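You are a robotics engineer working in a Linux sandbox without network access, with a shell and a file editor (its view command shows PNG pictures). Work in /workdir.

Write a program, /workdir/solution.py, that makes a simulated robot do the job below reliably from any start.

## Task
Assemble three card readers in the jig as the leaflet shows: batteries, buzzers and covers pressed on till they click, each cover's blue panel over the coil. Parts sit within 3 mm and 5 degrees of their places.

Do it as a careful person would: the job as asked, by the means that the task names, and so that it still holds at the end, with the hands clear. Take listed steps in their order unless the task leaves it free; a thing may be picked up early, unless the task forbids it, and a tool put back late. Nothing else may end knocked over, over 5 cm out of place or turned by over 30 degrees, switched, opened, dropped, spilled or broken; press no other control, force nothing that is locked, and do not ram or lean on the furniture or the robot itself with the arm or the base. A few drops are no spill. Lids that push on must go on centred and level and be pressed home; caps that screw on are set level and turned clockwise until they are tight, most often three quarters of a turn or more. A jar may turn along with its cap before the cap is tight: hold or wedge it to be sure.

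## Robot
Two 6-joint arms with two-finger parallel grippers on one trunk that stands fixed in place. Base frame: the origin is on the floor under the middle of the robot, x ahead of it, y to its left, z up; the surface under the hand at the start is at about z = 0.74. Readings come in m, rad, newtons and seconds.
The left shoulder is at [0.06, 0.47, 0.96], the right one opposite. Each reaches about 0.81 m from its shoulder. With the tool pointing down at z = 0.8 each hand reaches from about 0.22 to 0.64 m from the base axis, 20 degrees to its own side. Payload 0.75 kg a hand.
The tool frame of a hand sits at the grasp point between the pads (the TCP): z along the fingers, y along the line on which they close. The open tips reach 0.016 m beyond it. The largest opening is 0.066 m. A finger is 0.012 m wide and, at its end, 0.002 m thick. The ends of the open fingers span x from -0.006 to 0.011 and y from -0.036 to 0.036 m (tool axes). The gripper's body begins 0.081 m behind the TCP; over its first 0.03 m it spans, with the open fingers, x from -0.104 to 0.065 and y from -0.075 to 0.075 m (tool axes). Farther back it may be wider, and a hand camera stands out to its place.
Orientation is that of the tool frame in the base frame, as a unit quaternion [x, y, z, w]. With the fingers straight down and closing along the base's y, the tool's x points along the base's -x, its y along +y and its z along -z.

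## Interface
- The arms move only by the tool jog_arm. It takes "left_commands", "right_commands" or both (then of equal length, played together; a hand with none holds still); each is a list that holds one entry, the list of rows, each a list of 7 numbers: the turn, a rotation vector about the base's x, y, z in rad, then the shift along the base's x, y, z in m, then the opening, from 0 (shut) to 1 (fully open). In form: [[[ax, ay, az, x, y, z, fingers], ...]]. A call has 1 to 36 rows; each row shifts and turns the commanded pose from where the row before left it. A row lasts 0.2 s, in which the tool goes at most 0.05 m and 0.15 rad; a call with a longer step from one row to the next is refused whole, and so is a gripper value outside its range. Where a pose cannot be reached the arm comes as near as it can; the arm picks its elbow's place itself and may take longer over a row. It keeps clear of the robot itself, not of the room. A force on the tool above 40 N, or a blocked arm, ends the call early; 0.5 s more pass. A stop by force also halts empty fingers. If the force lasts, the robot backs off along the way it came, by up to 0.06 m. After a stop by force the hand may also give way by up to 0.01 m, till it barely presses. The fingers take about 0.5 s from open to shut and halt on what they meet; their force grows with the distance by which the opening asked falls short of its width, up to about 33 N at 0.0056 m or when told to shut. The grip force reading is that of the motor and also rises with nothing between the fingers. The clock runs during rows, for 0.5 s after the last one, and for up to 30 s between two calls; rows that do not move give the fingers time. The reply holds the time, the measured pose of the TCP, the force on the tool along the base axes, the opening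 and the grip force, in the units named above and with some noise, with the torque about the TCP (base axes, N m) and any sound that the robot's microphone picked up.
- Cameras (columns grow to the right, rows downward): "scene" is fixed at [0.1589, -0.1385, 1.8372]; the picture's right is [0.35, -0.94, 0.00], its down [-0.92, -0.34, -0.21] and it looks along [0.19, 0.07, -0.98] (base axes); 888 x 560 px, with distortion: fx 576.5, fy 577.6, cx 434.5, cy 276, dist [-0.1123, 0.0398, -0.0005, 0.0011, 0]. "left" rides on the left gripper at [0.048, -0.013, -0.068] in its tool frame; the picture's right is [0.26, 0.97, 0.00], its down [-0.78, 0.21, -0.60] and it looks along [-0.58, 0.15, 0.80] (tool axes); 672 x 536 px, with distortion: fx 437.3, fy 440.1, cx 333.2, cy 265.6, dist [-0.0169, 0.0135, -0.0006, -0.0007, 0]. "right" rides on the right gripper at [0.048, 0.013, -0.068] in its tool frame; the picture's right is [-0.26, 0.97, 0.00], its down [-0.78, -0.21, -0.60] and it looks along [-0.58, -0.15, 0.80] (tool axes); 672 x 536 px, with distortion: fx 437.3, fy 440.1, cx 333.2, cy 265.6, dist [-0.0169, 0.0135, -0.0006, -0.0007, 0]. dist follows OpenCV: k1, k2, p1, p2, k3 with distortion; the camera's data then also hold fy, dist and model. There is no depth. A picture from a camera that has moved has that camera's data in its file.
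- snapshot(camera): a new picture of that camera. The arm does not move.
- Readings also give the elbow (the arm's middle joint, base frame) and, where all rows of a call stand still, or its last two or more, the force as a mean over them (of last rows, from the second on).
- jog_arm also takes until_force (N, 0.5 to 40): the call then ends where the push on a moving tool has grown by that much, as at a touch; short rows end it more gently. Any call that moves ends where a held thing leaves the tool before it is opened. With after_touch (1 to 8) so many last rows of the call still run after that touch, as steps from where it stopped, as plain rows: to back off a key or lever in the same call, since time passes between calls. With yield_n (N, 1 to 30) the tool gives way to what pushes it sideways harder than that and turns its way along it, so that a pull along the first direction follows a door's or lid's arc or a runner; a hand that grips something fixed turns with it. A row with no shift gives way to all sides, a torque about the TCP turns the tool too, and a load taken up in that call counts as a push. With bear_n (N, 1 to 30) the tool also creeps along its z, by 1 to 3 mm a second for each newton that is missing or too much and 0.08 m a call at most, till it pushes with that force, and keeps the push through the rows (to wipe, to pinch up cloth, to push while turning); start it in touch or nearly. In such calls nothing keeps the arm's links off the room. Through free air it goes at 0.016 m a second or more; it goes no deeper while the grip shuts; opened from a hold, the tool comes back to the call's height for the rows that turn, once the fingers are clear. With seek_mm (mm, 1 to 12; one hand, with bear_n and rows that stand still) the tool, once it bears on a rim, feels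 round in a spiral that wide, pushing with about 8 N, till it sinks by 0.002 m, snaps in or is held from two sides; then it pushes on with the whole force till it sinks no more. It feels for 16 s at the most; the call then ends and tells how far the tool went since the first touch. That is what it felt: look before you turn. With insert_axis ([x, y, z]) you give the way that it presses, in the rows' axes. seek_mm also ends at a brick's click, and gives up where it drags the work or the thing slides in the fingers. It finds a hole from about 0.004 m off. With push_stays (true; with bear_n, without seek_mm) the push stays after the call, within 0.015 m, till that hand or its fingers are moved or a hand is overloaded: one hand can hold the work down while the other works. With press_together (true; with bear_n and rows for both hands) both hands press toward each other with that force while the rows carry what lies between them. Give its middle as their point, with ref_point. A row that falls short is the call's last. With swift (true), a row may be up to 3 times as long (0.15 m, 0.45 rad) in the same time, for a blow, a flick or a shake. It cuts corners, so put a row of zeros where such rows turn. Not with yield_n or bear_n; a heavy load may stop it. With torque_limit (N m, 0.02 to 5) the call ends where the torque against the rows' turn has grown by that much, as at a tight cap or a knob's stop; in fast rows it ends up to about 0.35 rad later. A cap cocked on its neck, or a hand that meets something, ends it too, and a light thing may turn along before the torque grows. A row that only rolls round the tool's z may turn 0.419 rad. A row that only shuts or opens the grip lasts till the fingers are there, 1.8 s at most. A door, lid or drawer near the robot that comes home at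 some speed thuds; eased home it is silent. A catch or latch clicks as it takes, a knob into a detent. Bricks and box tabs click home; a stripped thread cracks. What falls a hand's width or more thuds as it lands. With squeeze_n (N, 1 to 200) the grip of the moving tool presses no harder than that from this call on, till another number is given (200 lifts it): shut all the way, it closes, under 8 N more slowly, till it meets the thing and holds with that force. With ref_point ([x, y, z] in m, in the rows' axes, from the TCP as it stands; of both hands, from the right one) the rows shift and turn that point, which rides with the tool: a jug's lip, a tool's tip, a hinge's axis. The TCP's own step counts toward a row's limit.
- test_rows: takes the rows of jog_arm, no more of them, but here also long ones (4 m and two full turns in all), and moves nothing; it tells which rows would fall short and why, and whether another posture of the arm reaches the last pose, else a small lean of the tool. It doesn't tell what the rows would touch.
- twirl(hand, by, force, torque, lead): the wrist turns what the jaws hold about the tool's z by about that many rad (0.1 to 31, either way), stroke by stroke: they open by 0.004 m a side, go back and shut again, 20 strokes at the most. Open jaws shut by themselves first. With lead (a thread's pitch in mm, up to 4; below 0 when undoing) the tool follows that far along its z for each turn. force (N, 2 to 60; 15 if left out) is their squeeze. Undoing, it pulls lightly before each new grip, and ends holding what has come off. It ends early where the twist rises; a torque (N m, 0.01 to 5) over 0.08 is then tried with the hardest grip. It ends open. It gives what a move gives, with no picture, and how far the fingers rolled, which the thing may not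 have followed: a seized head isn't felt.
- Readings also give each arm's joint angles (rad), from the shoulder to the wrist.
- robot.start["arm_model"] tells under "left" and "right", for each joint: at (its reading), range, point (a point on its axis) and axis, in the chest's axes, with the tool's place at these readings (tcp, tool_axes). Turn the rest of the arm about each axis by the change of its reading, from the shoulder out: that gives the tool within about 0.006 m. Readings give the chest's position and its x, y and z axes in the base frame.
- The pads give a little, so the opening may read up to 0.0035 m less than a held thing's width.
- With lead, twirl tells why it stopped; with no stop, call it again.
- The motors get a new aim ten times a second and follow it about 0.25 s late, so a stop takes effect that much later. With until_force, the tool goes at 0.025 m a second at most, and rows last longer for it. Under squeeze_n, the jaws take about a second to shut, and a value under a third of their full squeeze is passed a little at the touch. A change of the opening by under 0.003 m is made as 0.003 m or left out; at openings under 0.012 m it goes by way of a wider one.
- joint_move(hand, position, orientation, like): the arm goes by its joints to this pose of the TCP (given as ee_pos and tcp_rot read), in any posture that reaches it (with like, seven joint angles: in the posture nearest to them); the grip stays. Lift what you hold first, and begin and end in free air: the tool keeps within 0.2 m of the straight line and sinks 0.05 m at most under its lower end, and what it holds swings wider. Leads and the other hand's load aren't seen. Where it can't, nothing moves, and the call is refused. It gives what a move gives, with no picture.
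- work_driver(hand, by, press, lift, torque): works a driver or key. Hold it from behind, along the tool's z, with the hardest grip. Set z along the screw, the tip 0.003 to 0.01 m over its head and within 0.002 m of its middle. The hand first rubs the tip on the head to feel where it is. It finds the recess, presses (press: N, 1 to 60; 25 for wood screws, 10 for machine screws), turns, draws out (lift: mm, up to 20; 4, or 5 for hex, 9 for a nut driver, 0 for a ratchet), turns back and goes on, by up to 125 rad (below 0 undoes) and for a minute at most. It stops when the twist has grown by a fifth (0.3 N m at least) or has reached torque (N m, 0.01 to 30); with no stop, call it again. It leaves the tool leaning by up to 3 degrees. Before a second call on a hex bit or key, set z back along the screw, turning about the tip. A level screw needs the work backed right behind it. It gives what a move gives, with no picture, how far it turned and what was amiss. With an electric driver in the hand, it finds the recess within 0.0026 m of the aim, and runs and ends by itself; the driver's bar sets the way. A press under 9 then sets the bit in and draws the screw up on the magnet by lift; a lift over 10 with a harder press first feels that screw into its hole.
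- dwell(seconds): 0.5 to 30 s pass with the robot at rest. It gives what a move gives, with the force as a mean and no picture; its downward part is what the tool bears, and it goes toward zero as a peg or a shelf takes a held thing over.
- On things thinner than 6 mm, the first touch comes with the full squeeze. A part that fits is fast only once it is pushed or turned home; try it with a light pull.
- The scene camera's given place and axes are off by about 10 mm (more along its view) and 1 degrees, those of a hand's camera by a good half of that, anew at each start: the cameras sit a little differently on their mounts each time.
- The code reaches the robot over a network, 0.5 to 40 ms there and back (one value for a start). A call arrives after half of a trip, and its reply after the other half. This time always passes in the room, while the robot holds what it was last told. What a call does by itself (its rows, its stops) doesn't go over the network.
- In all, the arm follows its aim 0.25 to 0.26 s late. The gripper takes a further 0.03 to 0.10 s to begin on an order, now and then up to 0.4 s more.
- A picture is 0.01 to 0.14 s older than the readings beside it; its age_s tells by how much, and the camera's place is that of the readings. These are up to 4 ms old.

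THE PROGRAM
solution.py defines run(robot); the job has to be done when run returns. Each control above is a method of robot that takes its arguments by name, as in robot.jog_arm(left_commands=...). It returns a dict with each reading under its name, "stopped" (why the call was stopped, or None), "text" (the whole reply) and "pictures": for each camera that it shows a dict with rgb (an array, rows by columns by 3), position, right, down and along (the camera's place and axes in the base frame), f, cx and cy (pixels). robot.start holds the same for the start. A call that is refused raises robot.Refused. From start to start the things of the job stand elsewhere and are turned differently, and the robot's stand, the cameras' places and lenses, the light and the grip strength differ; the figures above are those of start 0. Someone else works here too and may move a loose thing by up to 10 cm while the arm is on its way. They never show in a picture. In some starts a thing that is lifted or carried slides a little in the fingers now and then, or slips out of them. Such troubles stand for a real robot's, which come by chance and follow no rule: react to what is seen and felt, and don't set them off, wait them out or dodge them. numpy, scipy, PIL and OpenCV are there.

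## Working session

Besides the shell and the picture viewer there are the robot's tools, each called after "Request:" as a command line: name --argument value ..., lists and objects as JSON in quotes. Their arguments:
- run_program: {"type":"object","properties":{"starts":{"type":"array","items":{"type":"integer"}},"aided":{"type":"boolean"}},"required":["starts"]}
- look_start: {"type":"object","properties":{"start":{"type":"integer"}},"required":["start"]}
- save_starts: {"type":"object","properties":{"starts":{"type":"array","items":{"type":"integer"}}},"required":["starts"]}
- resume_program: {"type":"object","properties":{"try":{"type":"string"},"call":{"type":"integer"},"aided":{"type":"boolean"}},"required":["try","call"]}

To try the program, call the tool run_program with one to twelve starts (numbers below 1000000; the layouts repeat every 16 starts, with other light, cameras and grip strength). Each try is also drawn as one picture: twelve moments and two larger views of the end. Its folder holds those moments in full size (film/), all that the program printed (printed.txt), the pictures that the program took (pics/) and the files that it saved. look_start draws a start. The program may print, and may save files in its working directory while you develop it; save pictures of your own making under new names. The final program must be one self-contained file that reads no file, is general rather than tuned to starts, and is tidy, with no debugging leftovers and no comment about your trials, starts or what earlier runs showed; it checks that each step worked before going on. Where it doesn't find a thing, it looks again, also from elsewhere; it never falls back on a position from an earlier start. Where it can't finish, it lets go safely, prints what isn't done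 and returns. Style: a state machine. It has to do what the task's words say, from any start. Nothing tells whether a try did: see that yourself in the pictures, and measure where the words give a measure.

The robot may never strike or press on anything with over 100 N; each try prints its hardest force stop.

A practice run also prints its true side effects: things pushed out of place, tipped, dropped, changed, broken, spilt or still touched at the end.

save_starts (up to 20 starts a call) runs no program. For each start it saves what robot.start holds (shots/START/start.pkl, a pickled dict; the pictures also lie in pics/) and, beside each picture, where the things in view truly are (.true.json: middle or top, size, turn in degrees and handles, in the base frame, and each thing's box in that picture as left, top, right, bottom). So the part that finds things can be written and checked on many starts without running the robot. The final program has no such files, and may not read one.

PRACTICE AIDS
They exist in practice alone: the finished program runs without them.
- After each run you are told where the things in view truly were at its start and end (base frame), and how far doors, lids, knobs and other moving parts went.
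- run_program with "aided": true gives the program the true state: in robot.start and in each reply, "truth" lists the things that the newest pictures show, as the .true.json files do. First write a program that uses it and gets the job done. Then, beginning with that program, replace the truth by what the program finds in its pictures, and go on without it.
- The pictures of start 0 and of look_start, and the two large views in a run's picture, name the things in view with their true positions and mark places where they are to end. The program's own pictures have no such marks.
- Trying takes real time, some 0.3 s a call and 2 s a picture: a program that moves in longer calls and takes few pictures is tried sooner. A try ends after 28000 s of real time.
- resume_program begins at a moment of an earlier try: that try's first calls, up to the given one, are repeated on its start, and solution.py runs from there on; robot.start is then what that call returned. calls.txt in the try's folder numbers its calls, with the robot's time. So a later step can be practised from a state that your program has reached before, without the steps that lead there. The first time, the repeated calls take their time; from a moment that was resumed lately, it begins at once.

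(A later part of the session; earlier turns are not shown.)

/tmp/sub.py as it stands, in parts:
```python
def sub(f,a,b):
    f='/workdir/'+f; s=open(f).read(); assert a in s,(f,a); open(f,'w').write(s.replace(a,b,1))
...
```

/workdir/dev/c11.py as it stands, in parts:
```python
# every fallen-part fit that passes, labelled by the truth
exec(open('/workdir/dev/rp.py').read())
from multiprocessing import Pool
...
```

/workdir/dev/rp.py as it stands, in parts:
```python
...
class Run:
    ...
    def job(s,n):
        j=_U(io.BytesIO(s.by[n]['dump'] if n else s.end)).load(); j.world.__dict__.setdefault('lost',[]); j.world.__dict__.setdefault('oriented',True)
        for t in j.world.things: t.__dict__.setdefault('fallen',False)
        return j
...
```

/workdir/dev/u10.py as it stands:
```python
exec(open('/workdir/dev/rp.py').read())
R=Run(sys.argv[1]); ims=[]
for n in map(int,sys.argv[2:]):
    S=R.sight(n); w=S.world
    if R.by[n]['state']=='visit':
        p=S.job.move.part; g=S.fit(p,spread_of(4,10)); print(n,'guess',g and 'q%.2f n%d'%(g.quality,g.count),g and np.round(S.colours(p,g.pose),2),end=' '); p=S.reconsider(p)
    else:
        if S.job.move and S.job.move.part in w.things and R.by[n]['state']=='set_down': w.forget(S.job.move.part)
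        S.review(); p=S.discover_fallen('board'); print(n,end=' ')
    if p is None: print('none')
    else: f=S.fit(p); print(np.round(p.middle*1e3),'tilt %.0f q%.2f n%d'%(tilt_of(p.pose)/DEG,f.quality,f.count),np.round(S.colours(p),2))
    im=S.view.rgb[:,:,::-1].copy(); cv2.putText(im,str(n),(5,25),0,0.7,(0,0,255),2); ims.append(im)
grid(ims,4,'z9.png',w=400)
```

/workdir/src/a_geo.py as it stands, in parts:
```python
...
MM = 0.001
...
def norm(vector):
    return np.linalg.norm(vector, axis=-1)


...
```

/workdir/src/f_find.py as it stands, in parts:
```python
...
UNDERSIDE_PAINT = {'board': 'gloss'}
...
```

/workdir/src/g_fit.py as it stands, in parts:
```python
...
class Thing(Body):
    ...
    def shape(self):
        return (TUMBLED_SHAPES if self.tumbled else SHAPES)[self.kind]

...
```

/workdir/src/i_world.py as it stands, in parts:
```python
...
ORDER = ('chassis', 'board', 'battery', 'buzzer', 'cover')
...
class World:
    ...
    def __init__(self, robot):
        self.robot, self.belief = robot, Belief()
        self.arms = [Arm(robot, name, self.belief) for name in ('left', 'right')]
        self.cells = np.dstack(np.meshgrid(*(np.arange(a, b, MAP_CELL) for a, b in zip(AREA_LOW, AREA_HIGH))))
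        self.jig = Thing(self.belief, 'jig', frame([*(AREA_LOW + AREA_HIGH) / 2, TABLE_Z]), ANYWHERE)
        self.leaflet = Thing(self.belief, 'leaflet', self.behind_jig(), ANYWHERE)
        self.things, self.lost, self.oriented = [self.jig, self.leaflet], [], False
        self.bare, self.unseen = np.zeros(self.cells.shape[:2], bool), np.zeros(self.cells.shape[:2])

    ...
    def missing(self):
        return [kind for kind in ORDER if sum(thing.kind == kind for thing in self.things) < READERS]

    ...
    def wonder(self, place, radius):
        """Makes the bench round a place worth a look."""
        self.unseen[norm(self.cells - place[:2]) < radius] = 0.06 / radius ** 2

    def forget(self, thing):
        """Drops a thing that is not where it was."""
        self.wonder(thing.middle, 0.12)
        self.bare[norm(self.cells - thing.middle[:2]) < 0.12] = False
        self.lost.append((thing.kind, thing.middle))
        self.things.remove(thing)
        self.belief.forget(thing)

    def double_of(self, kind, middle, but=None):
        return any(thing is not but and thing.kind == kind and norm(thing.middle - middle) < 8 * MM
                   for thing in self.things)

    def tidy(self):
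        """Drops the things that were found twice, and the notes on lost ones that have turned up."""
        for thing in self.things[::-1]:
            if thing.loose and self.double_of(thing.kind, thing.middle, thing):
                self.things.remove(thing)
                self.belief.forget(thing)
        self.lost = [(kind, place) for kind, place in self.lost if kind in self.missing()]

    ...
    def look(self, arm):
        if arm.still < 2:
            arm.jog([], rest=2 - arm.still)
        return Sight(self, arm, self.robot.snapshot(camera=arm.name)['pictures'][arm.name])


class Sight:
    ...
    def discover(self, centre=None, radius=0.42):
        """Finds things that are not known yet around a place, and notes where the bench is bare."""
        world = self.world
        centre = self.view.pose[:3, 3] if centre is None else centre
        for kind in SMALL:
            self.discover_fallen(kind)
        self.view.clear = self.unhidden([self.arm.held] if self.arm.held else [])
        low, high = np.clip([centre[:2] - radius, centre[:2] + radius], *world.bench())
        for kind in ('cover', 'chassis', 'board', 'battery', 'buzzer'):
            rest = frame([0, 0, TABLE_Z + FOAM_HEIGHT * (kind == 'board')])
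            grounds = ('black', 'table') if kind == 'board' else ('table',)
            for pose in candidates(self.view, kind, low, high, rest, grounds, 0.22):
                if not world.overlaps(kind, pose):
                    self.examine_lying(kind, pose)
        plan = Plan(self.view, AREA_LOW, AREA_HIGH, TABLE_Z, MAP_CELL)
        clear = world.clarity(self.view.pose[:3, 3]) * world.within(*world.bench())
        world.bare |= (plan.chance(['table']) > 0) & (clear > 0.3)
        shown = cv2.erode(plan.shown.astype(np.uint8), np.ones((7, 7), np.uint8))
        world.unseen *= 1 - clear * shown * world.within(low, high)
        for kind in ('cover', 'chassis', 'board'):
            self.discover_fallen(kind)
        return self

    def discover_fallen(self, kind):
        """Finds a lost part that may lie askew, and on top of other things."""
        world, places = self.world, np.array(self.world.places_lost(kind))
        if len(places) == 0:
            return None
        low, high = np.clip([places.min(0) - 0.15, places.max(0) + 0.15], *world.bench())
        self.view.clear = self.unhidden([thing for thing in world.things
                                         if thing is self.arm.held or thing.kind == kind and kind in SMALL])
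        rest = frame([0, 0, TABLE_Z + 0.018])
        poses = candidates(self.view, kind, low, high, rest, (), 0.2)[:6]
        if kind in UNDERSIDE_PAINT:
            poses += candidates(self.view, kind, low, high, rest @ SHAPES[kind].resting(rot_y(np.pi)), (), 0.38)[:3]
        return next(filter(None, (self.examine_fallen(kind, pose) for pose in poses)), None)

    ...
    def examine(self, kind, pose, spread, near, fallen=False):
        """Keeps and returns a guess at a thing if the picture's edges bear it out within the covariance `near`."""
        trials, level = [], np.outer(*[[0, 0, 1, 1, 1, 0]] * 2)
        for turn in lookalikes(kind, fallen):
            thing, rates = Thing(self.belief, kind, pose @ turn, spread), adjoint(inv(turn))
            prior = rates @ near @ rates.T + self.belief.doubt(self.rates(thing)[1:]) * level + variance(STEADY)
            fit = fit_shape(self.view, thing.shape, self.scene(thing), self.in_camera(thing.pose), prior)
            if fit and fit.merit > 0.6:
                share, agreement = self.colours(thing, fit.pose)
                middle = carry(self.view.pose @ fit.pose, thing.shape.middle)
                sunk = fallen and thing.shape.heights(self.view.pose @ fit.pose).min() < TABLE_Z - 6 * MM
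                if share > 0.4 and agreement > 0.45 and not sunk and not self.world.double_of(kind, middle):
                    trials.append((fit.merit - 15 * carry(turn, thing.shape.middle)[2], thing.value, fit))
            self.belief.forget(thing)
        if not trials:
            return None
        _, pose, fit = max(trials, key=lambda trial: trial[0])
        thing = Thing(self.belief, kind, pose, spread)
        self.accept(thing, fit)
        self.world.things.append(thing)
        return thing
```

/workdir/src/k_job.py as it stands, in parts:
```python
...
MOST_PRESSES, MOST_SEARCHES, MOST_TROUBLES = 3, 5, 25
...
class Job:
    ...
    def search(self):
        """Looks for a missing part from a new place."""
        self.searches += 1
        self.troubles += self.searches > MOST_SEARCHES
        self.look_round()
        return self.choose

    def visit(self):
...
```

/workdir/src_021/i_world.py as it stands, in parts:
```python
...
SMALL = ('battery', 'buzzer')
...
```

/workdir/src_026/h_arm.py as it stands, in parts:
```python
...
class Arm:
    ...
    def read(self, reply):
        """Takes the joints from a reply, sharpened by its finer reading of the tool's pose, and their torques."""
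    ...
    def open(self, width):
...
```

```bash
cd /workdir; for r in 024_start142 025_start147 025_start150 025_start151 026_start159 026_start165 023_start131 023_start133; do echo "== $r"; grep -E "FALLEN|forget|: the |RECOVER|SEARCH" runs/$r/log.txt | cut -c1-130 | head -12; done; grep -c forget runs/02[3-6]*/log.txt | grep -v ":0" | tr '\n' ' '
```

```text
== 024_start142
    forget batt(460,-46)
[#532 669s cpu59] SEARCH 
    new batt(459,-48) batt q1.00 s0 z2 t1 FALLEN
    forget batt(459,-48)
    new batt(460,-47) batt q1.00 s1 z-0 t0 FALLEN
    forget cove(718,-339)
== 025_start147
    forget batt(396,-34)
[#525 562s cpu48] SEARCH 
    new batt(396,-35) batt q0.98 s1 z0 t2 FALLEN
    forget batt(396,-35)
    new batt(396,-35) batt q0.94 s2 z0 t4 FALLEN
== 025_start150
insert: the chassis has turned in the fingers
[#205 263s cpu34] RECOVER 
grip: the chassis has turned in the fingers
[#243 310s cpu38] RECOVER 
    forget batt(321,-84)
[#466 552s cpu59] SEARCH 
    new batt(297,-132) batt q1.00 s0 z0 t1 FALLEN
    forget batt(297,-132)
    new batt(296,-131) batt q0.96 s1 z-0 t0 FALLEN
insert: the cover has turned in the fingers
[#737 864s cpu95] RECOVER 
== 025_start151
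    forget buzz(385,-134)
[#561 664s cpu70] SEARCH 
[#563 668s cpu74] SEARCH 
    forget buzz(325,-291)
[#565 674s cpu77] SEARCH 
    new buzz(387,-133) buzz q1.00 s0 z-4 t1 FALLEN
    forget buzz(387,-133)
[#569 684s cpu81] SEARCH 
[#571 690s cpu85] SEARCH 
[#614 740s cpu93] SEARCH 
[#617 748s cpu94] SEARCH 
[#619 752s cpu96] SEARCH 
== 026_start159
    #337 stopped in row 21 (left hand): the held thing left the tool; the commanded pose is now the measured one ['stopped in row 
bring: the left arm was stopped: stopped in row 21 (left hand): the held thing left the tool; the commanded pose is now the measur
[#337 368s cpu42] RECOVER 
    forget boar(349,35)
    forget batt(293,13)
    new batt(277,-47) batt q0.99 s12 z3 t4 FALLEN
    forget batt(277,-47)
    new batt(275,-49) batt q0.99 s6 z-1 t4 FALLEN
== 026_start165
    forget batt(293,-110)
[#399 453s cpu51] SEARCH 
    new batt(288,-175) batt q1.00 s0 z-1 t1 FALLEN
    forget batt(288,-175)
    new batt(286,-174) batt q1.00 s1 z-0 t0 FALLEN
== 023_start131
    forget chas(499,443)
    forget batt(397,-34)
[#406 532s cpu54] SEARCH 
    new batt(396,-35) batt q0.92 s1 z3 t3 FALLEN
    forget batt(396,-35)
    new batt(397,-34) batt q0.95 s3 z1 t5 FALLEN
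    forget batt(397,-34)
    new batt(397,-34) batt q0.96 s0 z1 t5 FALLEN
== 023_start133
    forget batt(467,92)
    new batt(327,-185) batt q1.00 s0 z1 t1 FALLEN
    new batt(466,94) batt q1.00 s0 z0 t1 FALLEN
    new batt(292,-108) batt q0.99 s1 z3 t3 FALLEN
    forget batt(327,-187)
    new batt(327,-186) batt q1.00 s3 z1 t4 FALLEN
    forget batt(468,94)
    new batt(468,94) batt q0.86 s3 z1 t4 FALLEN
    forget batt(468,94)
    new batt(468,94) batt q0.93 s0 z1 t4 FALLEN
    forget batt(293,-109)
    new batt(293,-109) batt q1.00 s3 z-0 t0 FALLEN
runs/023_start124/log.txt:1 runs/023_start126/log.txt:3 runs/023_start127/log.txt:3 runs/023_start129/log.txt:3 runs/023_start130/log.txt:2 runs/023_start131/log.txt:4 runs/023_start132/log.txt:78 runs/023_start133/log.txt:5 runs/024_start138/log.txt:2 runs/024_start142/log.txt:3 runs/024_start145/log.txt:1 runs/024_start146/log.txt:1 runs/025_start147/log.txt:2 runs/025_start150/log.txt:2 runs/025_start151/log.txt:12 runs/025_start152/log.txt:1 runs/025_start158/log.txt:1 runs/026_start159/log.txt:3 runs/026_start161/log.txt:1 runs/026_start164/log.txt:1 runs/026_start165/log.txt:2 
```

```bash
cd /workdir; export OMP_NUM_THREADS=1 OPENBLAS_NUM_THREADS=1; python3 - <<'E'
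exec(open('dev/sub.py').read())
f='src/i_world.py'
sub(f,"        self.things, self.lost, self.oriented = [self.jig, self.leaflet], [], False\n",
"        self.things, self.lost, self.dropped, self.oriented = [self.jig, self.leaflet], [], set(), False\n")
sub(f,'''        """Drops a thing that is not where it was."""
''','''        """Strikes off a thing that is not where it was. One that was being handled may lie anyhow."""
        if thing.parent or thing.failures:
            self.dropped.add(thing.kind)
''')
sub(f,'''    def double_of(self, kind, middle, but=None):
        return any(thing is not but and thing.kind == kind and norm(thing.middle - middle) < 8 * MM
                   for thing in self.things)
''','''    def widen_search(self):
        """Takes the parts that are still missing to have fallen, and makes their last places worth another look."""
        self.dropped.update(self.missing())
        for _, place in self.lost:
            self.wonder(place, 0.12)

    def double_of(self, kind, middle, but=None):
        return any(thing is not but and thing.kind == kind and norm(thing.middle - middle) < 0.85 * thing.shape.high[2]
                   for thing in self.things)
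''')
sub(f,'''"""Drops the things that were found twice''','''"""Strikes off the things that were found twice''')
sub(f,'''        for kind in SMALL:
            self.discover_fallen(kind)
''','''        for kind in sorted(world.dropped.intersection(SMALL)):
            self.discover_fallen(kind)
''')
sub(f,'''        for kind in ('cover', 'chassis', 'board'):
            self.discover_fallen(kind)
''','''        for kind in sorted(world.dropped.difference(SMALL), reverse=True):
            self.discover_fallen(kind)
''')
sub(f,"        if kind in UNDERSIDE_PAINT:\n","        if kind in UNDERSIDE_PAINT and kind in world.dropped:\n")
sub(f,"if share > 0.4 and agreement > 0.45 and not sunk and not self.world.double_of(kind, middle):",
      "if share > 0.4 and agreement > 0.45 + 0.13 * fallen and not (sunk or self.world.double_of(kind, middle)):")
sub('src/k_job.py','''        self.searches += 1
        self.troubles += self.searches > MOST_SEARCHES
''','''        self.searches += 1
        self.troubles += self.searches > MOST_SEARCHES
        if self.searches % 4 == 3:
            self.world.widen_search()
''')
sub('dev/rp.py',"j.world.__dict__.setdefault('lost',[]);","j.world.__dict__.setdefault('lost',[]); j.world.__dict__.setdefault('dropped',set(ORDER));")
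E
python3 dev/lint.py; cat dev/up.py | head -30; cat dev/sab.py
```

```text
src/i_world.py 399 121
once: ['__str__']
attrs never read: set()
no docstring: ['jig_shape', 'chassis_shape', 'board_shape', 'prism', 'done', '__init__', '__init__', '__init__', '__init__', '__init__', '__init__']
2573 lines
def _upgrade(j):
    for a in j.world.arms: a.__dict__.setdefault('miss',np.zeros(3))
# ======== dev: drops a part now and then while it is brought (test of the recovery)
_SAB=dict(rng=None,kinds=[],count=0)
_jog=Arm.jog
def _sabjog(self,rows,rest=0):
    R=_R[0]
    if _SAB['rng'] is None: _SAB['rng']=np.random.default_rng(int(abs(R.start['left_ee_pos'][0]*1e4)+R.start['pictures']['left']['rgb'].sum())%100000)
    g=_SAB['rng']
    if 'plan' not in _SAB: _SAB['plan']=[k for k,p in zip(ORDER,(0.3,0.4,0.8,0.8,0.7)) if g.random()<p]; print('PLAN',_SAB['plan'])
    if R._state=='bring' and self.held and len(rows)>3 and self.held.kind in _SAB['plan'] and self.held.kind not in _SAB['kinds'] and g.random()<0.55:
        _SAB['count']+=1; _SAB['kinds'].append(self.held.kind)
        k=int(min(len(rows)-1,len(rows)*(0.35+0.75*g.random()))); k0=max(0,k-33)
        if k0: _jog(self,rows[:k0])
        wide=min(1.0,(self.width+0.008)/WIDEST)
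        cmd=[[*map(float,r),0.0] for r in rows[k0:k]]+[[*map(float,r),wide] for r in (rows+[np.zeros(6)]*2)[k:k+2]]
        self.order(self.robot.jog_arm,**{f'{self.name}_commands':[cmd]}); _jog(self,[],3); self.in_step=False
        raise Trouble('SABOTAGE %s row %d/%d'%(self.held.kind,k,len(rows)))
    _jog(self,rows,rest)
Arm.jog=_sabjog
```

```bash
cd /workdir; export OMP_NUM_THREADS=1 OPENBLAS_NUM_THREADS=1; python3 - <<'E'
exec(open('dev/sub.py').read())
f='src/i_world.py'
sub(f,"""                if share > 0.4 and agreement > 0.45 + 0.13 * fallen and not (sunk or self.world.double_of(kind, middle)):
""","""                likely = share > 0.4 and agreement > (0.58 if fallen else 0.45)
                if likely and not sunk and not self.world.double_of(kind, middle):
""")
E
python3 dev/lint.py; python3 dev/u10.py 027_start138 363 448 451 489 | cut -c1-100; python3 build.py
```

```text
once: ['__str__']
attrs never read: set()
no docstring: ['jig_shape', 'chassis_shape', 'board_shape', 'prism', 'done', '__init__', '__init__', '__init__', '__init__', '__init__', '__init__']
2574 lines
363 [ 299. -133.  745.] tilt 171 q0.84 n181 [1.   0.98]
448 [ 297. -132.  746.] tilt 170 q0.80 n109 [1.   0.93]
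451 guess q0.99 n214 [1.   0.99] [ 298. -133.  745.] tilt 171 q0.99 n223 [1.   0.99]
489 guess q0.76 n193 [1.   0.97] [270.  18. 745.] tilt 170 q0.76 n193 [1.   0.97]
built 2671 lines
```

Request:
run_program --starts '[170,171,172,173,174,175,176,177,178,179,180,181]' --aided true

```text
start 170: the program ran to its end; ended at 956 s after 827 calls; force stops 0; side effects: none; picture: runs/028_start170/film.png
truly, at the start (base frame, m): reader chassis middle [0.433, 0.235, 0.749], turned 80.0 degrees; reader board middle [0.313, 0.326, 0.756], turned -93.0 degrees; reader chassis middle [0.571, 0.305, 0.749], turned -94.0 degrees; reader board middle [0.313, 0.25, 0.756], turned -88.0 degrees; reader chassis middle [0.515, 0.422, 0.749], turned -44.0 degrees; reader board middle [0.313, 0.172, 0.756], turned -86.0 degrees; battery pack middle [0.358, -0.19, 0.747], turned 128.0 degrees; buzzer middle [0.497, -0.17, 0.747], turned -103.0 degrees; reader cover middle [0.362, -0.342, 0.75], turned 134.0 degrees; battery pack middle [0.318, -0.006, 0.747], turned 43.0 degrees; buzzer middle [0.231, -0.056, 0.747], turned -126.0 degrees; reader cover middle [0.534, -0.273, 0.75], turned 47.0 degrees; battery pack middle [0.304, 0.082, 0.747], turned 18.0 degrees; buzzer middle [0.257, -0.303, 0.747], turned -28.0 degrees; reader cover middle [0.439, -0.455, 0.75], turned -100.0 degrees; leaflet middle [0.627, 0.028, 0.887], turned -93.0 degrees
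truly, at the end (base frame, m): reader chassis middle [0.459, 0.099, 0.766], turned -90.0 degrees; reader chassis middle [0.458, -0.079, 0.766], turned -90.0 degrees; reader chassis middle [0.458, 0.01, 0.766], turned -90.0 degrees; reader cover middle [0.458, 0.01, 0.777], turned -90.0 degrees; reader cover middle [0.458, -0.079, 0.777], turned -90.0 degrees; reader cover middle [0.459, 0.099, 0.777], turned -90.0 degrees; untested board middle [0.36, -0.796, 0.777], turned -90.0 degrees
All three card readers are assembled.
END t=956 calls=827 cpu=90

start 171: the program ran to its end; ended at 1072 s after 932 calls; force stops 0; side effects: none; picture: runs/028_start171/film.png
truly, at the start (base frame, m): reader chassis middle [0.466, 0.288, 0.749], turned 17.0 degrees; reader board middle [0.413, 0.18, 0.756], turned -97.0 degrees; reader chassis middle [0.637, 0.138, 0.749], turned -105.0 degrees; reader board middle [0.413, 0.1, 0.756], turned -88.0 degrees; reader chassis middle [0.332, 0.205, 0.749], turned 6.0 degrees; reader board middle [0.413, 0.022, 0.756], turned -86.0 degrees; battery pack middle [0.526, 0.097, 0.747], turned 91.0 degrees; buzzer middle [0.452, -0.149, 0.747], turned -117.0 degrees; reader cover middle [0.383, -0.365, 0.75], turned 155.0 degrees; battery pack middle [0.346, -0.101, 0.747], turned 94.0 degrees; buzzer middle [0.537, -0.339, 0.747], turned 36.0 degrees; reader cover middle [0.396, -0.546, 0.75], turned -176.0 degrees; battery pack middle [0.482, 0.045, 0.747], turned 34.0 degrees; buzzer middle [0.534, -0.566, 0.747], turned -38.0 degrees; reader cover middle [0.501, -0.427, 0.75], turned 16.0 degrees; leaflet middle [0.732, -0.14, 0.887], turned -90.0 degrees
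truly, at the end (base frame, m): reader chassis middle [0.559, -0.229, 0.766], turned -90.0 degrees; reader chassis middle [0.558, -0.049, 0.766], turned -90.0 degrees; reader chassis middle [0.558, -0.14, 0.766], turned -90.0 degrees; battery pack middle [0.528, -0.037, 0.774], turned 91.0 degrees; reader cover middle [0.558, -0.14, 0.777], turned -90.0 degrees; reader cover middle [0.558, -0.049, 0.777], turned -90.0 degrees; reader cover middle [0.559, -0.229, 0.777], turned -90.0 degrees
bring: the right arm was stopped: stopped in row 7 (right hand): the held thing left the tool; the commanded p
All three card readers are assembled.
END t=1072 calls=932 cpu=108

start 172: the program ran to its end; ended at 1047 s after 920 calls; force stops 0; side effects: none; picture: runs/028_start172/film.png
truly, at the start (base frame, m): reader chassis middle [0.465, 0.137, 0.749], turned 43.0 degrees; reader board middle [0.313, 0.228, 0.756], turned -93.0 degrees; reader chassis middle [0.54, 0.307, 0.749], turned 64.0 degrees; reader board middle [0.313, 0.15, 0.756], turned -88.0 degrees; reader chassis middle [0.376, 0.33, 0.749], turned -56.0 degrees; reader board middle [0.313, 0.072, 0.756], turned -86.0 degrees; battery pack middle [0.349, -0.029, 0.747], turned 157.0 degrees; buzzer middle [0.41, -0.304, 0.747], turned -168.0 degrees; reader cover middle [0.439, -0.565, 0.75], turned -96.0 degrees; battery pack middle [0.248, -0.005, 0.747], turned -172.0 degrees; buzzer middle [0.34, -0.079, 0.747], turned -11.0 degrees; reader cover middle [0.328, -0.446, 0.75], turned -70.0 degrees; battery pack middle [0.332, -0.154, 0.747], turned 169.0 degrees; buzzer middle [0.493, -0.305, 0.747], turned -164.0 degrees; reader cover middle [0.605, -0.489, 0.75],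 turned 98.0 degrees; leaflet middle [0.632, -0.09, 0.887], turned -90.0 degrees
truly, at the end (base frame, m): reader chassis middle [0.457, -0.09, 0.766], turned -90.0 degrees; reader board middle [0.481, -0.18, 0.774], turned -90.0 degrees; reader chassis middle [0.458, -0.18, 0.766], turned -90.0 degrees; reader board middle [0.48, 0.0, 0.774], turned -90.0 degrees; reader chassis middle [0.457, -0.001, 0.766], turned -90.0 degrees; reader board middle [0.48, -0.09, 0.774], turned -90.0 degrees; battery pack middle [0.427, -0.078, 0.774], turned 90.0 degrees; buzzer middle [0.425, -0.013, 0.773], turned 121.0 degrees; reader cover middle [0.457, -0.09, 0.777], turned -90.0 degrees; battery pack middle [0.427, 0.012, 0.774], turned -91.0 degrees; buzzer middle [0.425, -0.103, 0.773], turned -16.0 degrees; reader cover middle [0.458, -0.18, 0.777], turned -90.0 degrees; battery pack middle [0.428, -0.167, 0.774], turned 90.0 degrees; buzzer middle [0.426, -0.192, 0.774], turned -156.0 degrees; reader cover middle [0.457, -0.001, 0.777], turned -90.0 degrees
All three card readers are assembled.
END t=1047 calls=920 cpu=104

start 173: the program ran to its end; ended at 1115 s after 967 calls; force stops 0; side effects: none; picture: runs/028_start173/film.png
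truly, at the start (base frame, m): reader chassis middle [0.531, 0.189, 0.749], turned -125.0 degrees; reader board middle [0.363, 0.278, 0.756], turned -93.0 degrees; reader chassis middle [0.447, 0.386, 0.749], turned 69.0 degrees; reader board middle [0.363, 0.2, 0.756], turned -88.0 degrees; reader chassis middle [0.62, 0.383, 0.749], turned 126.0 degrees; reader board middle [0.363, 0.122, 0.756], turned -86.0 degrees; battery pack middle [0.402, -0.046, 0.747], turned 23.0 degrees; buzzer middle [0.493, -0.236, 0.747], turned 78.0 degrees; reader cover middle [0.66, -0.372, 0.75], turned 4.0 degrees; battery pack middle [0.451, -0.351, 0.747], turned -137.0 degrees; buzzer middle [0.533, -0.392, 0.747], turned -105.0 degrees; reader cover middle [0.312, -0.326, 0.75], turned -174.0 degrees; battery pack middle [0.29, 0.041, 0.747], turned -107.0 degrees; buzzer middle [0.38, 0.014, 0.747], turned -170.0 degrees; reader cover middle [0.331, -0.46, 0.75], turned 99.0 degrees; leaflet middle [0.688, 0.041, 0.887], turned -90.0 degrees
truly, at the end (base frame, m): reader chassis middle [0.508, -0.131, 0.766], turned -90.0 degrees; reader chassis middle [0.508, 0.049, 0.766], turned -90.0 degrees; reader chassis middle [0.507, -0.041, 0.766], turned -90.0 degrees; reader cover middle [0.508, 0.049, 0.777], turned -90.0 degrees; reader cover middle [0.507, -0.041, 0.777], turned -90.0 degrees; reader cover middle [0.508, -0.131, 0.777], turned -90.0 degrees; untested board middle [0.41, -0.846, 0.777], turned -90.0 degrees
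All three card readers are assembled.
END t=1116 calls=967 cpu=98

start 174: the program ran to its end; ended at 1508 s after 1382 calls; force stops 0; side effects: none; picture: runs/028_start174/film.png
truly, at the start (base frame, m): reader chassis middle [0.537, 0.119, 0.749], turned -80.0 degrees; reader board middle [0.413, 0.228, 0.756], turned -93.0 degrees; reader chassis middle [0.555, 0.223, 0.749], turned -115.0 degrees; reader board middle [0.413, 0.15, 0.756], turned -88.0 degrees; reader chassis middle [0.536, 0.383, 0.749], turned 37.0 degrees; reader board middle [0.415, 0.071, 0.756], turned -89.0 degrees; battery pack middle [0.448, -0.211, 0.747], turned -89.0 degrees; buzzer middle [0.338, -0.044, 0.747], turned -162.0 degrees; reader cover middle [0.581, -0.294, 0.75], turned -77.0 degrees; battery pack middle [0.362, -0.113, 0.747], turned 86.0 degrees; buzzer middle [0.343, -0.303, 0.747], turned 6.0 degrees; reader cover middle [0.713, -0.346, 0.75], turned -163.0 degrees; battery pack middle [0.458, -0.052, 0.747], turned 47.0 degrees; buzzer middle [0.409, -0.251, 0.747], turned -144.0 degrees; reader cover middle [0.5, -0.52, 0.75], turned 18.0 degrees; leaflet middle [0.729, -0.058, 0.887], turned -91.0 degrees
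truly, at the end (base frame, m): reader chassis middle [0.558, 0.0, 0.766], turned -90.0 degrees; reader chassis middle [0.558, -0.09, 0.766], turned -90.0 degrees; reader board middle [0.58, 0.0, 0.774], turned -90.0 degrees; reader chassis middle [0.559, -0.179, 0.766], turned -90.0 degrees; reader board middle [0.579, -0.09, 0.774], turned -90.0 degrees; battery pack middle [0.528, -0.078, 0.774], turned 91.0 degrees; reader cover middle [0.558, -0.09, 0.777], turned -90.0 degrees; reader cover middle [0.558, 0.0, 0.777], turned -90.0 degrees; battery pack middle [0.528, 0.013, 0.774], turned 91.0 degrees; reader cover middle [0.559, -0.179, 0.777], turned -90.0 degrees
All three card readers are assembled.
END t=1508 calls=1382 cpu=151

start 175: the program ran to its end; ended at 1117 s after 999 calls; force stops 0; side effects: none; picture: runs/028_start175/film.png
truly, at the start (base frame, m): reader chassis middle [0.514, 0.18, 0.749], turned 104.0 degrees; reader board middle [0.36, 0.277, 0.756], turned -93.0 degrees; reader chassis middle [0.519, 0.274, 0.749], turned -96.0 degrees; reader board middle [0.363, 0.2, 0.756], turned -88.0 degrees; reader chassis middle [0.543, 0.414, 0.749], turned 21.0 degrees; reader board middle [0.363, 0.122, 0.756], turned -86.0 degrees; battery pack middle [0.375, -0.17, 0.747], turned 162.0 degrees; buzzer middle [0.348, 0.004, 0.747], turned 120.0 degrees; reader cover middle [0.342, -0.254, 0.75], turned -119.0 degrees; battery pack middle [0.287, 0.153, 0.747], turned -76.0 degrees; buzzer middle [0.348, -0.108, 0.747], turned -73.0 degrees; reader cover middle [0.626, -0.353, 0.75], turned -48.0 degrees; battery pack middle [0.293, 0.009, 0.747], turned -143.0 degrees; buzzer middle [0.405, -0.075, 0.747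], turned -105.0 degrees; reader cover middle [0.431, -0.393, 0.75], turned 43.0 degrees; leaflet middle [0.673, -0.041, 0.887], turned -88.0 degrees
truly, at the end (base frame, m): reader chassis middle [0.508, -0.13, 0.766], turned -90.0 degrees; reader chassis middle [0.509, -0.039, 0.766], turned -90.0 degrees; reader chassis middle [0.509, 0.049, 0.766], turned -90.0 degrees; reader cover middle [0.509, 0.049, 0.777], turned -90.0 degrees; reader cover middle [0.509, -0.039, 0.777], turned -90.0 degrees; reader cover middle [0.508, -0.13, 0.777], turned -90.0 degrees
All three card readers are assembled.
END t=1117 calls=999 cpu=97

start 176: the program ran to its end; ended at 939 s after 839 calls; force stops 0; side effects: none; picture: runs/028_start176/film.png
truly, at the start (base frame, m): reader chassis middle [0.518, 0.172, 0.749], turned -83.0 degrees; reader board middle [0.363, 0.278, 0.756], turned -93.0 degrees; reader chassis middle [0.552, 0.274, 0.749], turned -108.0 degrees; reader board middle [0.363, 0.2, 0.756], turned -88.0 degrees; reader chassis middle [0.467, 0.373, 0.749], turned 82.0 degrees; reader board middle [0.363, 0.122, 0.756], turned -86.0 degrees; battery pack middle [0.336, -0.122, 0.747], turned -59.0 degrees; buzzer middle [0.326, -0.181, 0.747], turned 144.0 degrees; reader cover middle [0.477, -0.244, 0.75], turned -94.0 degrees; battery pack middle [0.342, -0.309, 0.747], turned -17.0 degrees; buzzer middle [0.327, -0.075, 0.747], turned -95.0 degrees; reader cover middle [0.472, -0.375, 0.75], turned -76.0 degrees; battery pack middle [0.379, -0.014, 0.747], turned -133.0 degrees; buzzer middle [0.385, -0.43, 0.747], turned -81.0 degrees; reader cover middle [0.613, -0.454, 0.75], turned -86.0 degrees; leaflet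 middle [0.669, -0.013, 0.887], turned -94.0 degrees
truly, at the end (base frame, m): reader chassis middle [0.508, 0.05, 0.766], turned -90.0 degrees; reader chassis middle [0.509, -0.13, 0.766], turned -90.0 degrees; reader chassis middle [0.508, -0.04, 0.766], turned -90.0 degrees; reader cover middle [0.509, -0.13, 0.777], turned -90.0 degrees; reader cover middle [0.508, 0.05, 0.777], turned -90.0 degrees; reader cover middle [0.508, -0.04, 0.777], turned -90.0 degrees
All three card readers are assembled.
END t=939 calls=839 cpu=86

start 177: the program ran to its end; ended at 943 s after 849 calls; force stops 0; side effects: none; picture: runs/028_start177/film.png
truly, at the start (base frame, m): reader chassis middle [0.518, 0.267, 0.749], turned -90.0 degrees; reader board middle [0.363, 0.378, 0.756], turned -93.0 degrees; reader chassis middle [0.483, 0.368, 0.749], turned -95.0 degrees; reader board middle [0.363, 0.3, 0.756], turned -88.0 degrees; reader chassis middle [0.559, 0.546, 0.749], turned 1.0 degrees; reader board middle [0.366, 0.223, 0.756], turned -85.0 degrees; battery pack middle [0.267, 0.079, 0.747], turned 162.0 degrees; buzzer middle [0.318, 0.044, 0.747], turned 108.0 degrees; reader cover middle [0.509, -0.177, 0.75], turned -76.0 degrees; battery pack middle [0.375, 0.12, 0.747], turned 39.0 degrees; buzzer middle [0.579, -0.346, 0.747], turned -68.0 degrees; reader cover middle [0.327, -0.109, 0.75], turned 72.0 degrees; battery pack middle [0.585, -0.266, 0.747], turned 100.0 degrees; buzzer middle [0.427, -0.296, 0.747], turned -155.0 degrees; reader cover middle [0.387, -0.392, 0.75], turned 35.0 degrees; leaflet middle [0.685, 0.058, 0.887], turned -89.0 degrees
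truly, at the end (base frame, m): reader chassis middle [0.508, 0.06, 0.766], turned -90.0 degrees; reader chassis middle [0.509, -0.029, 0.766], turned -90.0 degrees; reader chassis middle [0.507, 0.15, 0.766], turned -90.0 degrees; reader cover middle [0.508, 0.06, 0.777], turned -90.0 degrees; reader cover middle [0.509, -0.029, 0.777], turned -90.0 degrees; reader cover middle [0.507, 0.15, 0.777], turned -90.0 degrees; untested board middle [0.306, -0.746, 0.777], turned -90.0 degrees; untested board middle [0.41, -0.746, 0.777], turned -90.0 degrees; small board tray middle [0.358, -0.82, 0.772], turned -90.0 degrees; untested board middle [0.41, -0.82, 0.777], turned -90.0 degrees
All three card readers are assembled.
END t=943 calls=849 cpu=82

start 178: the program ran to its end; ended at 1051 s after 938 calls; force stops 0; side effects: none; picture: runs/028_start178/film.png
truly, at the start (base frame, m): reader chassis middle [0.479, 0.257, 0.749], turned -82.0 degrees; reader board middle [0.363, 0.378, 0.756], turned -93.0 degrees; reader chassis middle [0.53, 0.361, 0.749], turned -104.0 degrees; reader board middle [0.363, 0.3, 0.756], turned -88.0 degrees; reader chassis middle [0.593, 0.496, 0.749], turned 100.0 degrees; reader board middle [0.364, 0.227, 0.756], turned -88.0 degrees; battery pack middle [0.304, 0.063, 0.747], turned 132.0 degrees; buzzer middle [0.29, -0.078, 0.747], turned -84.0 degrees; reader cover middle [0.496, -0.207, 0.75], turned 140.0 degrees; battery pack middle [0.295, 0.157, 0.747], turned 91.0 degrees; buzzer middle [0.336, -0.053, 0.747], turned 164.0 degrees; reader cover middle [0.416, -0.368, 0.75], turned -179.0 degrees; battery pack middle [0.401, 0.056, 0.747], turned 0.0 degrees; buzzer middle [0.334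, -0.107, 0.747], turned 157.0 degrees; reader cover middle [0.34, -0.207, 0.75], turned 166.0 degrees; leaflet middle [0.682, 0.06, 0.887], turned -90.0 degrees
truly, at the end (base frame, m): reader chassis middle [0.508, 0.15, 0.766], turned -90.0 degrees; reader chassis middle [0.508, 0.061, 0.766], turned -90.0 degrees; reader chassis middle [0.507, -0.031, 0.766], turned -90.0 degrees; reader cover middle [0.508, 0.15, 0.777], turned -90.0 degrees; reader cover middle [0.508, 0.061, 0.777], turned -90.0 degrees; reader cover middle [0.507, -0.031, 0.777], turned -90.0 degrees; untested board middle [0.306, -0.746, 0.777], turned -90.0 degrees; untested board middle [0.41, -0.746, 0.777], turned -90.0 degrees; small board tray middle [0.358, -0.82, 0.772], turned -90.0 degrees; untested board middle [0.41, -0.82, 0.777], turned -90.0 degrees
grip: the cover is not under the hand
All three card readers are assembled.
END t=1051 calls=938 cpu=100

start 179: the program ran to its end; ended at 1039 s after 910 calls; force stops 0; side effects: none; picture: runs/028_start179/film.png
truly, at the start (base frame, m): reader chassis middle [0.478, 0.229, 0.749], turned -115.0 degrees; reader board middle [0.363, 0.328, 0.756], turned -93.0 degrees; reader chassis middle [0.656, 0.354, 0.749], turned 111.0 degrees; reader board middle [0.361, 0.253, 0.756], turned -91.0 degrees; reader chassis middle [0.489, 0.448, 0.749], turned 119.0 degrees; reader board middle [0.36, 0.166, 0.756], turned -89.0 degrees; battery pack middle [0.292, -0.146, 0.747], turned 101.0 degrees; buzzer middle [0.351, 0.036, 0.747], turned -84.0 degrees; reader cover middle [0.399, -0.167, 0.75], turned 76.0 degrees; battery pack middle [0.39, -0.029, 0.747], turned -112.0 degrees; buzzer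 middle [0.376, 0.082, 0.747], turned -61.0 degrees; reader cover middle [0.639, -0.299, 0.75], turned 2.0 degrees; battery pack middle [0.372, -0.25, 0.747], turned -86.0 degrees; buzzer middle [0.417, -0.349, 0.747], turned -63.0 degrees; reader cover middle [0.478, -0.454, 0.75], turned 109.0 degrees; leaflet middle [0.666, 0.025, 0.887], turned -89.0 degrees
truly, at the end (base frame, m): reader chassis middle [0.508, 0.01, 0.766], turned -90.0 degrees; reader chassis middle [0.508, -0.08, 0.766], turned -90.0 degrees; reader chassis middle [0.507, 0.1, 0.766], turned -90.0 degrees; reader cover middle [0.508, -0.08, 0.777], turned -90.0 degrees; reader cover middle [0.507, 0.1, 0.777], turned -90.0 degrees; reader cover middle [0.508, 0.01, 0.777], turned -90.0 degrees; untested board middle [0.41, -0.796, 0.777], turned -90.0 degrees
All three card readers are assembled.
END t=1040 calls=910 cpu=96

start 180: the program ran to its end; ended at 1258 s after 1102 calls; force stops 0; side effects: none; picture: runs/028_start180/film.png
truly, at the start (base frame, m): reader chassis middle [0.692, 0.456, 0.749], turned 142.0 degrees; reader board middle [0.413, 0.278, 0.756], turned -93.0 degrees; reader chassis middle [0.638, 0.239, 0.749], turned -126.0 degrees; reader board middle [0.413, 0.2, 0.756], turned -88.0 degrees; reader chassis middle [0.474, 0.398, 0.749], turned -9.0 degrees; reader board middle [0.413, 0.123, 0.756], turned -89.0 degrees; battery pack middle [0.487, -0.341, 0.747], turned -8.0 degrees; buzzer middle [0.514, -0.473, 0.747], turned 136.0 degrees; reader cover middle [0.428, -0.529, 0.75], turned 134.0 degrees; battery pack middle [0.436, 0.042, 0.747], turned -156.0 degrees; buzzer middle [0.453, -0.431, 0.747], turned 52.0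 degrees; reader cover middle [0.604, -0.421, 0.75], turned 5.0 degrees; battery pack middle [0.333, 0.162, 0.747], turned 160.0 degrees; buzzer middle [0.332, -0.037, 0.747], turned 162.0 degrees; reader cover middle [0.481, -0.258, 0.75], turned 94.0 degrees
truly, at the end (base frame, m): reader chassis middle [0.559, -0.04, 0.766], turned -90.0 degrees; reader chassis middle [0.558, -0.13, 0.766], turned -90.0 degrees; reader chassis middle [0.558, 0.05, 0.766], turned -90.0 degrees; reader cover middle [0.558, 0.05, 0.777], turned -90.0 degrees; reader cover middle [0.559, -0.04, 0.777], turned -90.0 degrees; reader cover middle [0.558, -0.13, 0.777], turned -90.0 degrees
bring: the left arm was stopped: stopped in row 16 (left hand): the held thing left the tool; the commanded po
All three card readers are assembled.
END t=1258 calls=1102 cpu=111

start 181: the program ran to its end; ended at 947 s after 686 calls; force stops 0; side effects: none; picture: runs/028_start181/film.png
truly, at the start (base frame, m): reader chassis middle [0.29, 0.105, 0.749], turned -2.0 degrees; reader board middle [0.362, 0.231, 0.756], turned -98.0 degrees; reader chassis middle [0.396, 0.386, 0.749], turned 109.0 degrees; reader board middle [0.363, 0.15, 0.756], turned -88.0 degrees; reader chassis middle [0.535, 0.257, 0.749], turned -128.0 degrees; reader board middle [0.363, 0.072, 0.756], turned -86.0 degrees; battery pack middle [0.296, -0.105, 0.747], turned 92.0 degrees; buzzer middle [0.585, -0.302, 0.747], turned -30.0 degrees; reader cover middle [0.507, -0.288, 0.75], turned -29.0 degrees; battery pack middle [0.331, -0.182, 0.747], turned -68.0 degrees; buzzer middle [0.487, -0.519, 0.747], turned -47.0 degrees; reader cover middle [0.424, -0.4, 0.75], turned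 -92.0 degrees; battery pack middle [0.467, 0.101, 0.747], turned -139.0 degrees; buzzer middle [0.402, -0.115, 0.747], turned -145.0 degrees; reader cover middle [0.612, -0.465, 0.75], turned -80.0 degrees; leaflet middle [0.687, -0.097, 0.887], turned -90.0 degrees
truly, at the end (base frame, m): reader chassis middle [0.509, -0.089, 0.766], turned -90.0 degrees; reader board middle [0.53, -0.179, 0.774], turned -90.0 degrees; reader chassis middle [0.299, 0.446, 0.749], turned -149.0 degrees; reader board middle [0.31, 0.427, 0.757], turned -149.0 degrees; reader chassis middle [0.508, -0.18, 0.766], turned -90.0 degrees; reader board middle [0.531, -0.089, 0.774], turned -90.0 degrees; battery pack middle [0.478, -0.167, 0.774], turned 90.0 degrees; buzzer middle [0.474, -0.013, 0.764], turned -20.0 degrees; reader cover middle [0.507, -0.288, 0.75], turned -29.0 degrees; battery pack middle [0.479, -0.077, 0.774], turned -90.0 degrees; buzzer middle [0.476, -0.192, 0.773], turned -3.0 degrees; reader cover middle [0.424, -0.4, 0.75], turned -92.0 degrees; battery pack middle [0.294, 0.478, 0.757], turned 30.0 degrees; buzzer middle [0.477, -0.102, 0.774], turned -152.0 degrees; reader cover middle [0.612, -0.465, 0.75], turned -80.0 degrees
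choose: no way to bring a buzzer to its place
choose: no way to bring a buzzer to its place
choose: no way to bring a buzzer to its place
choose: no way to bring a buzzer to its place
choose: no way to bring a buzzer to its place
choose: no way to bring a buzzer to its place
Not done: the buzzer of reader 1, the cover of reader 1, the cover of reader 2, the cover of reader 3
END t=947 calls=686 cpu=224
```

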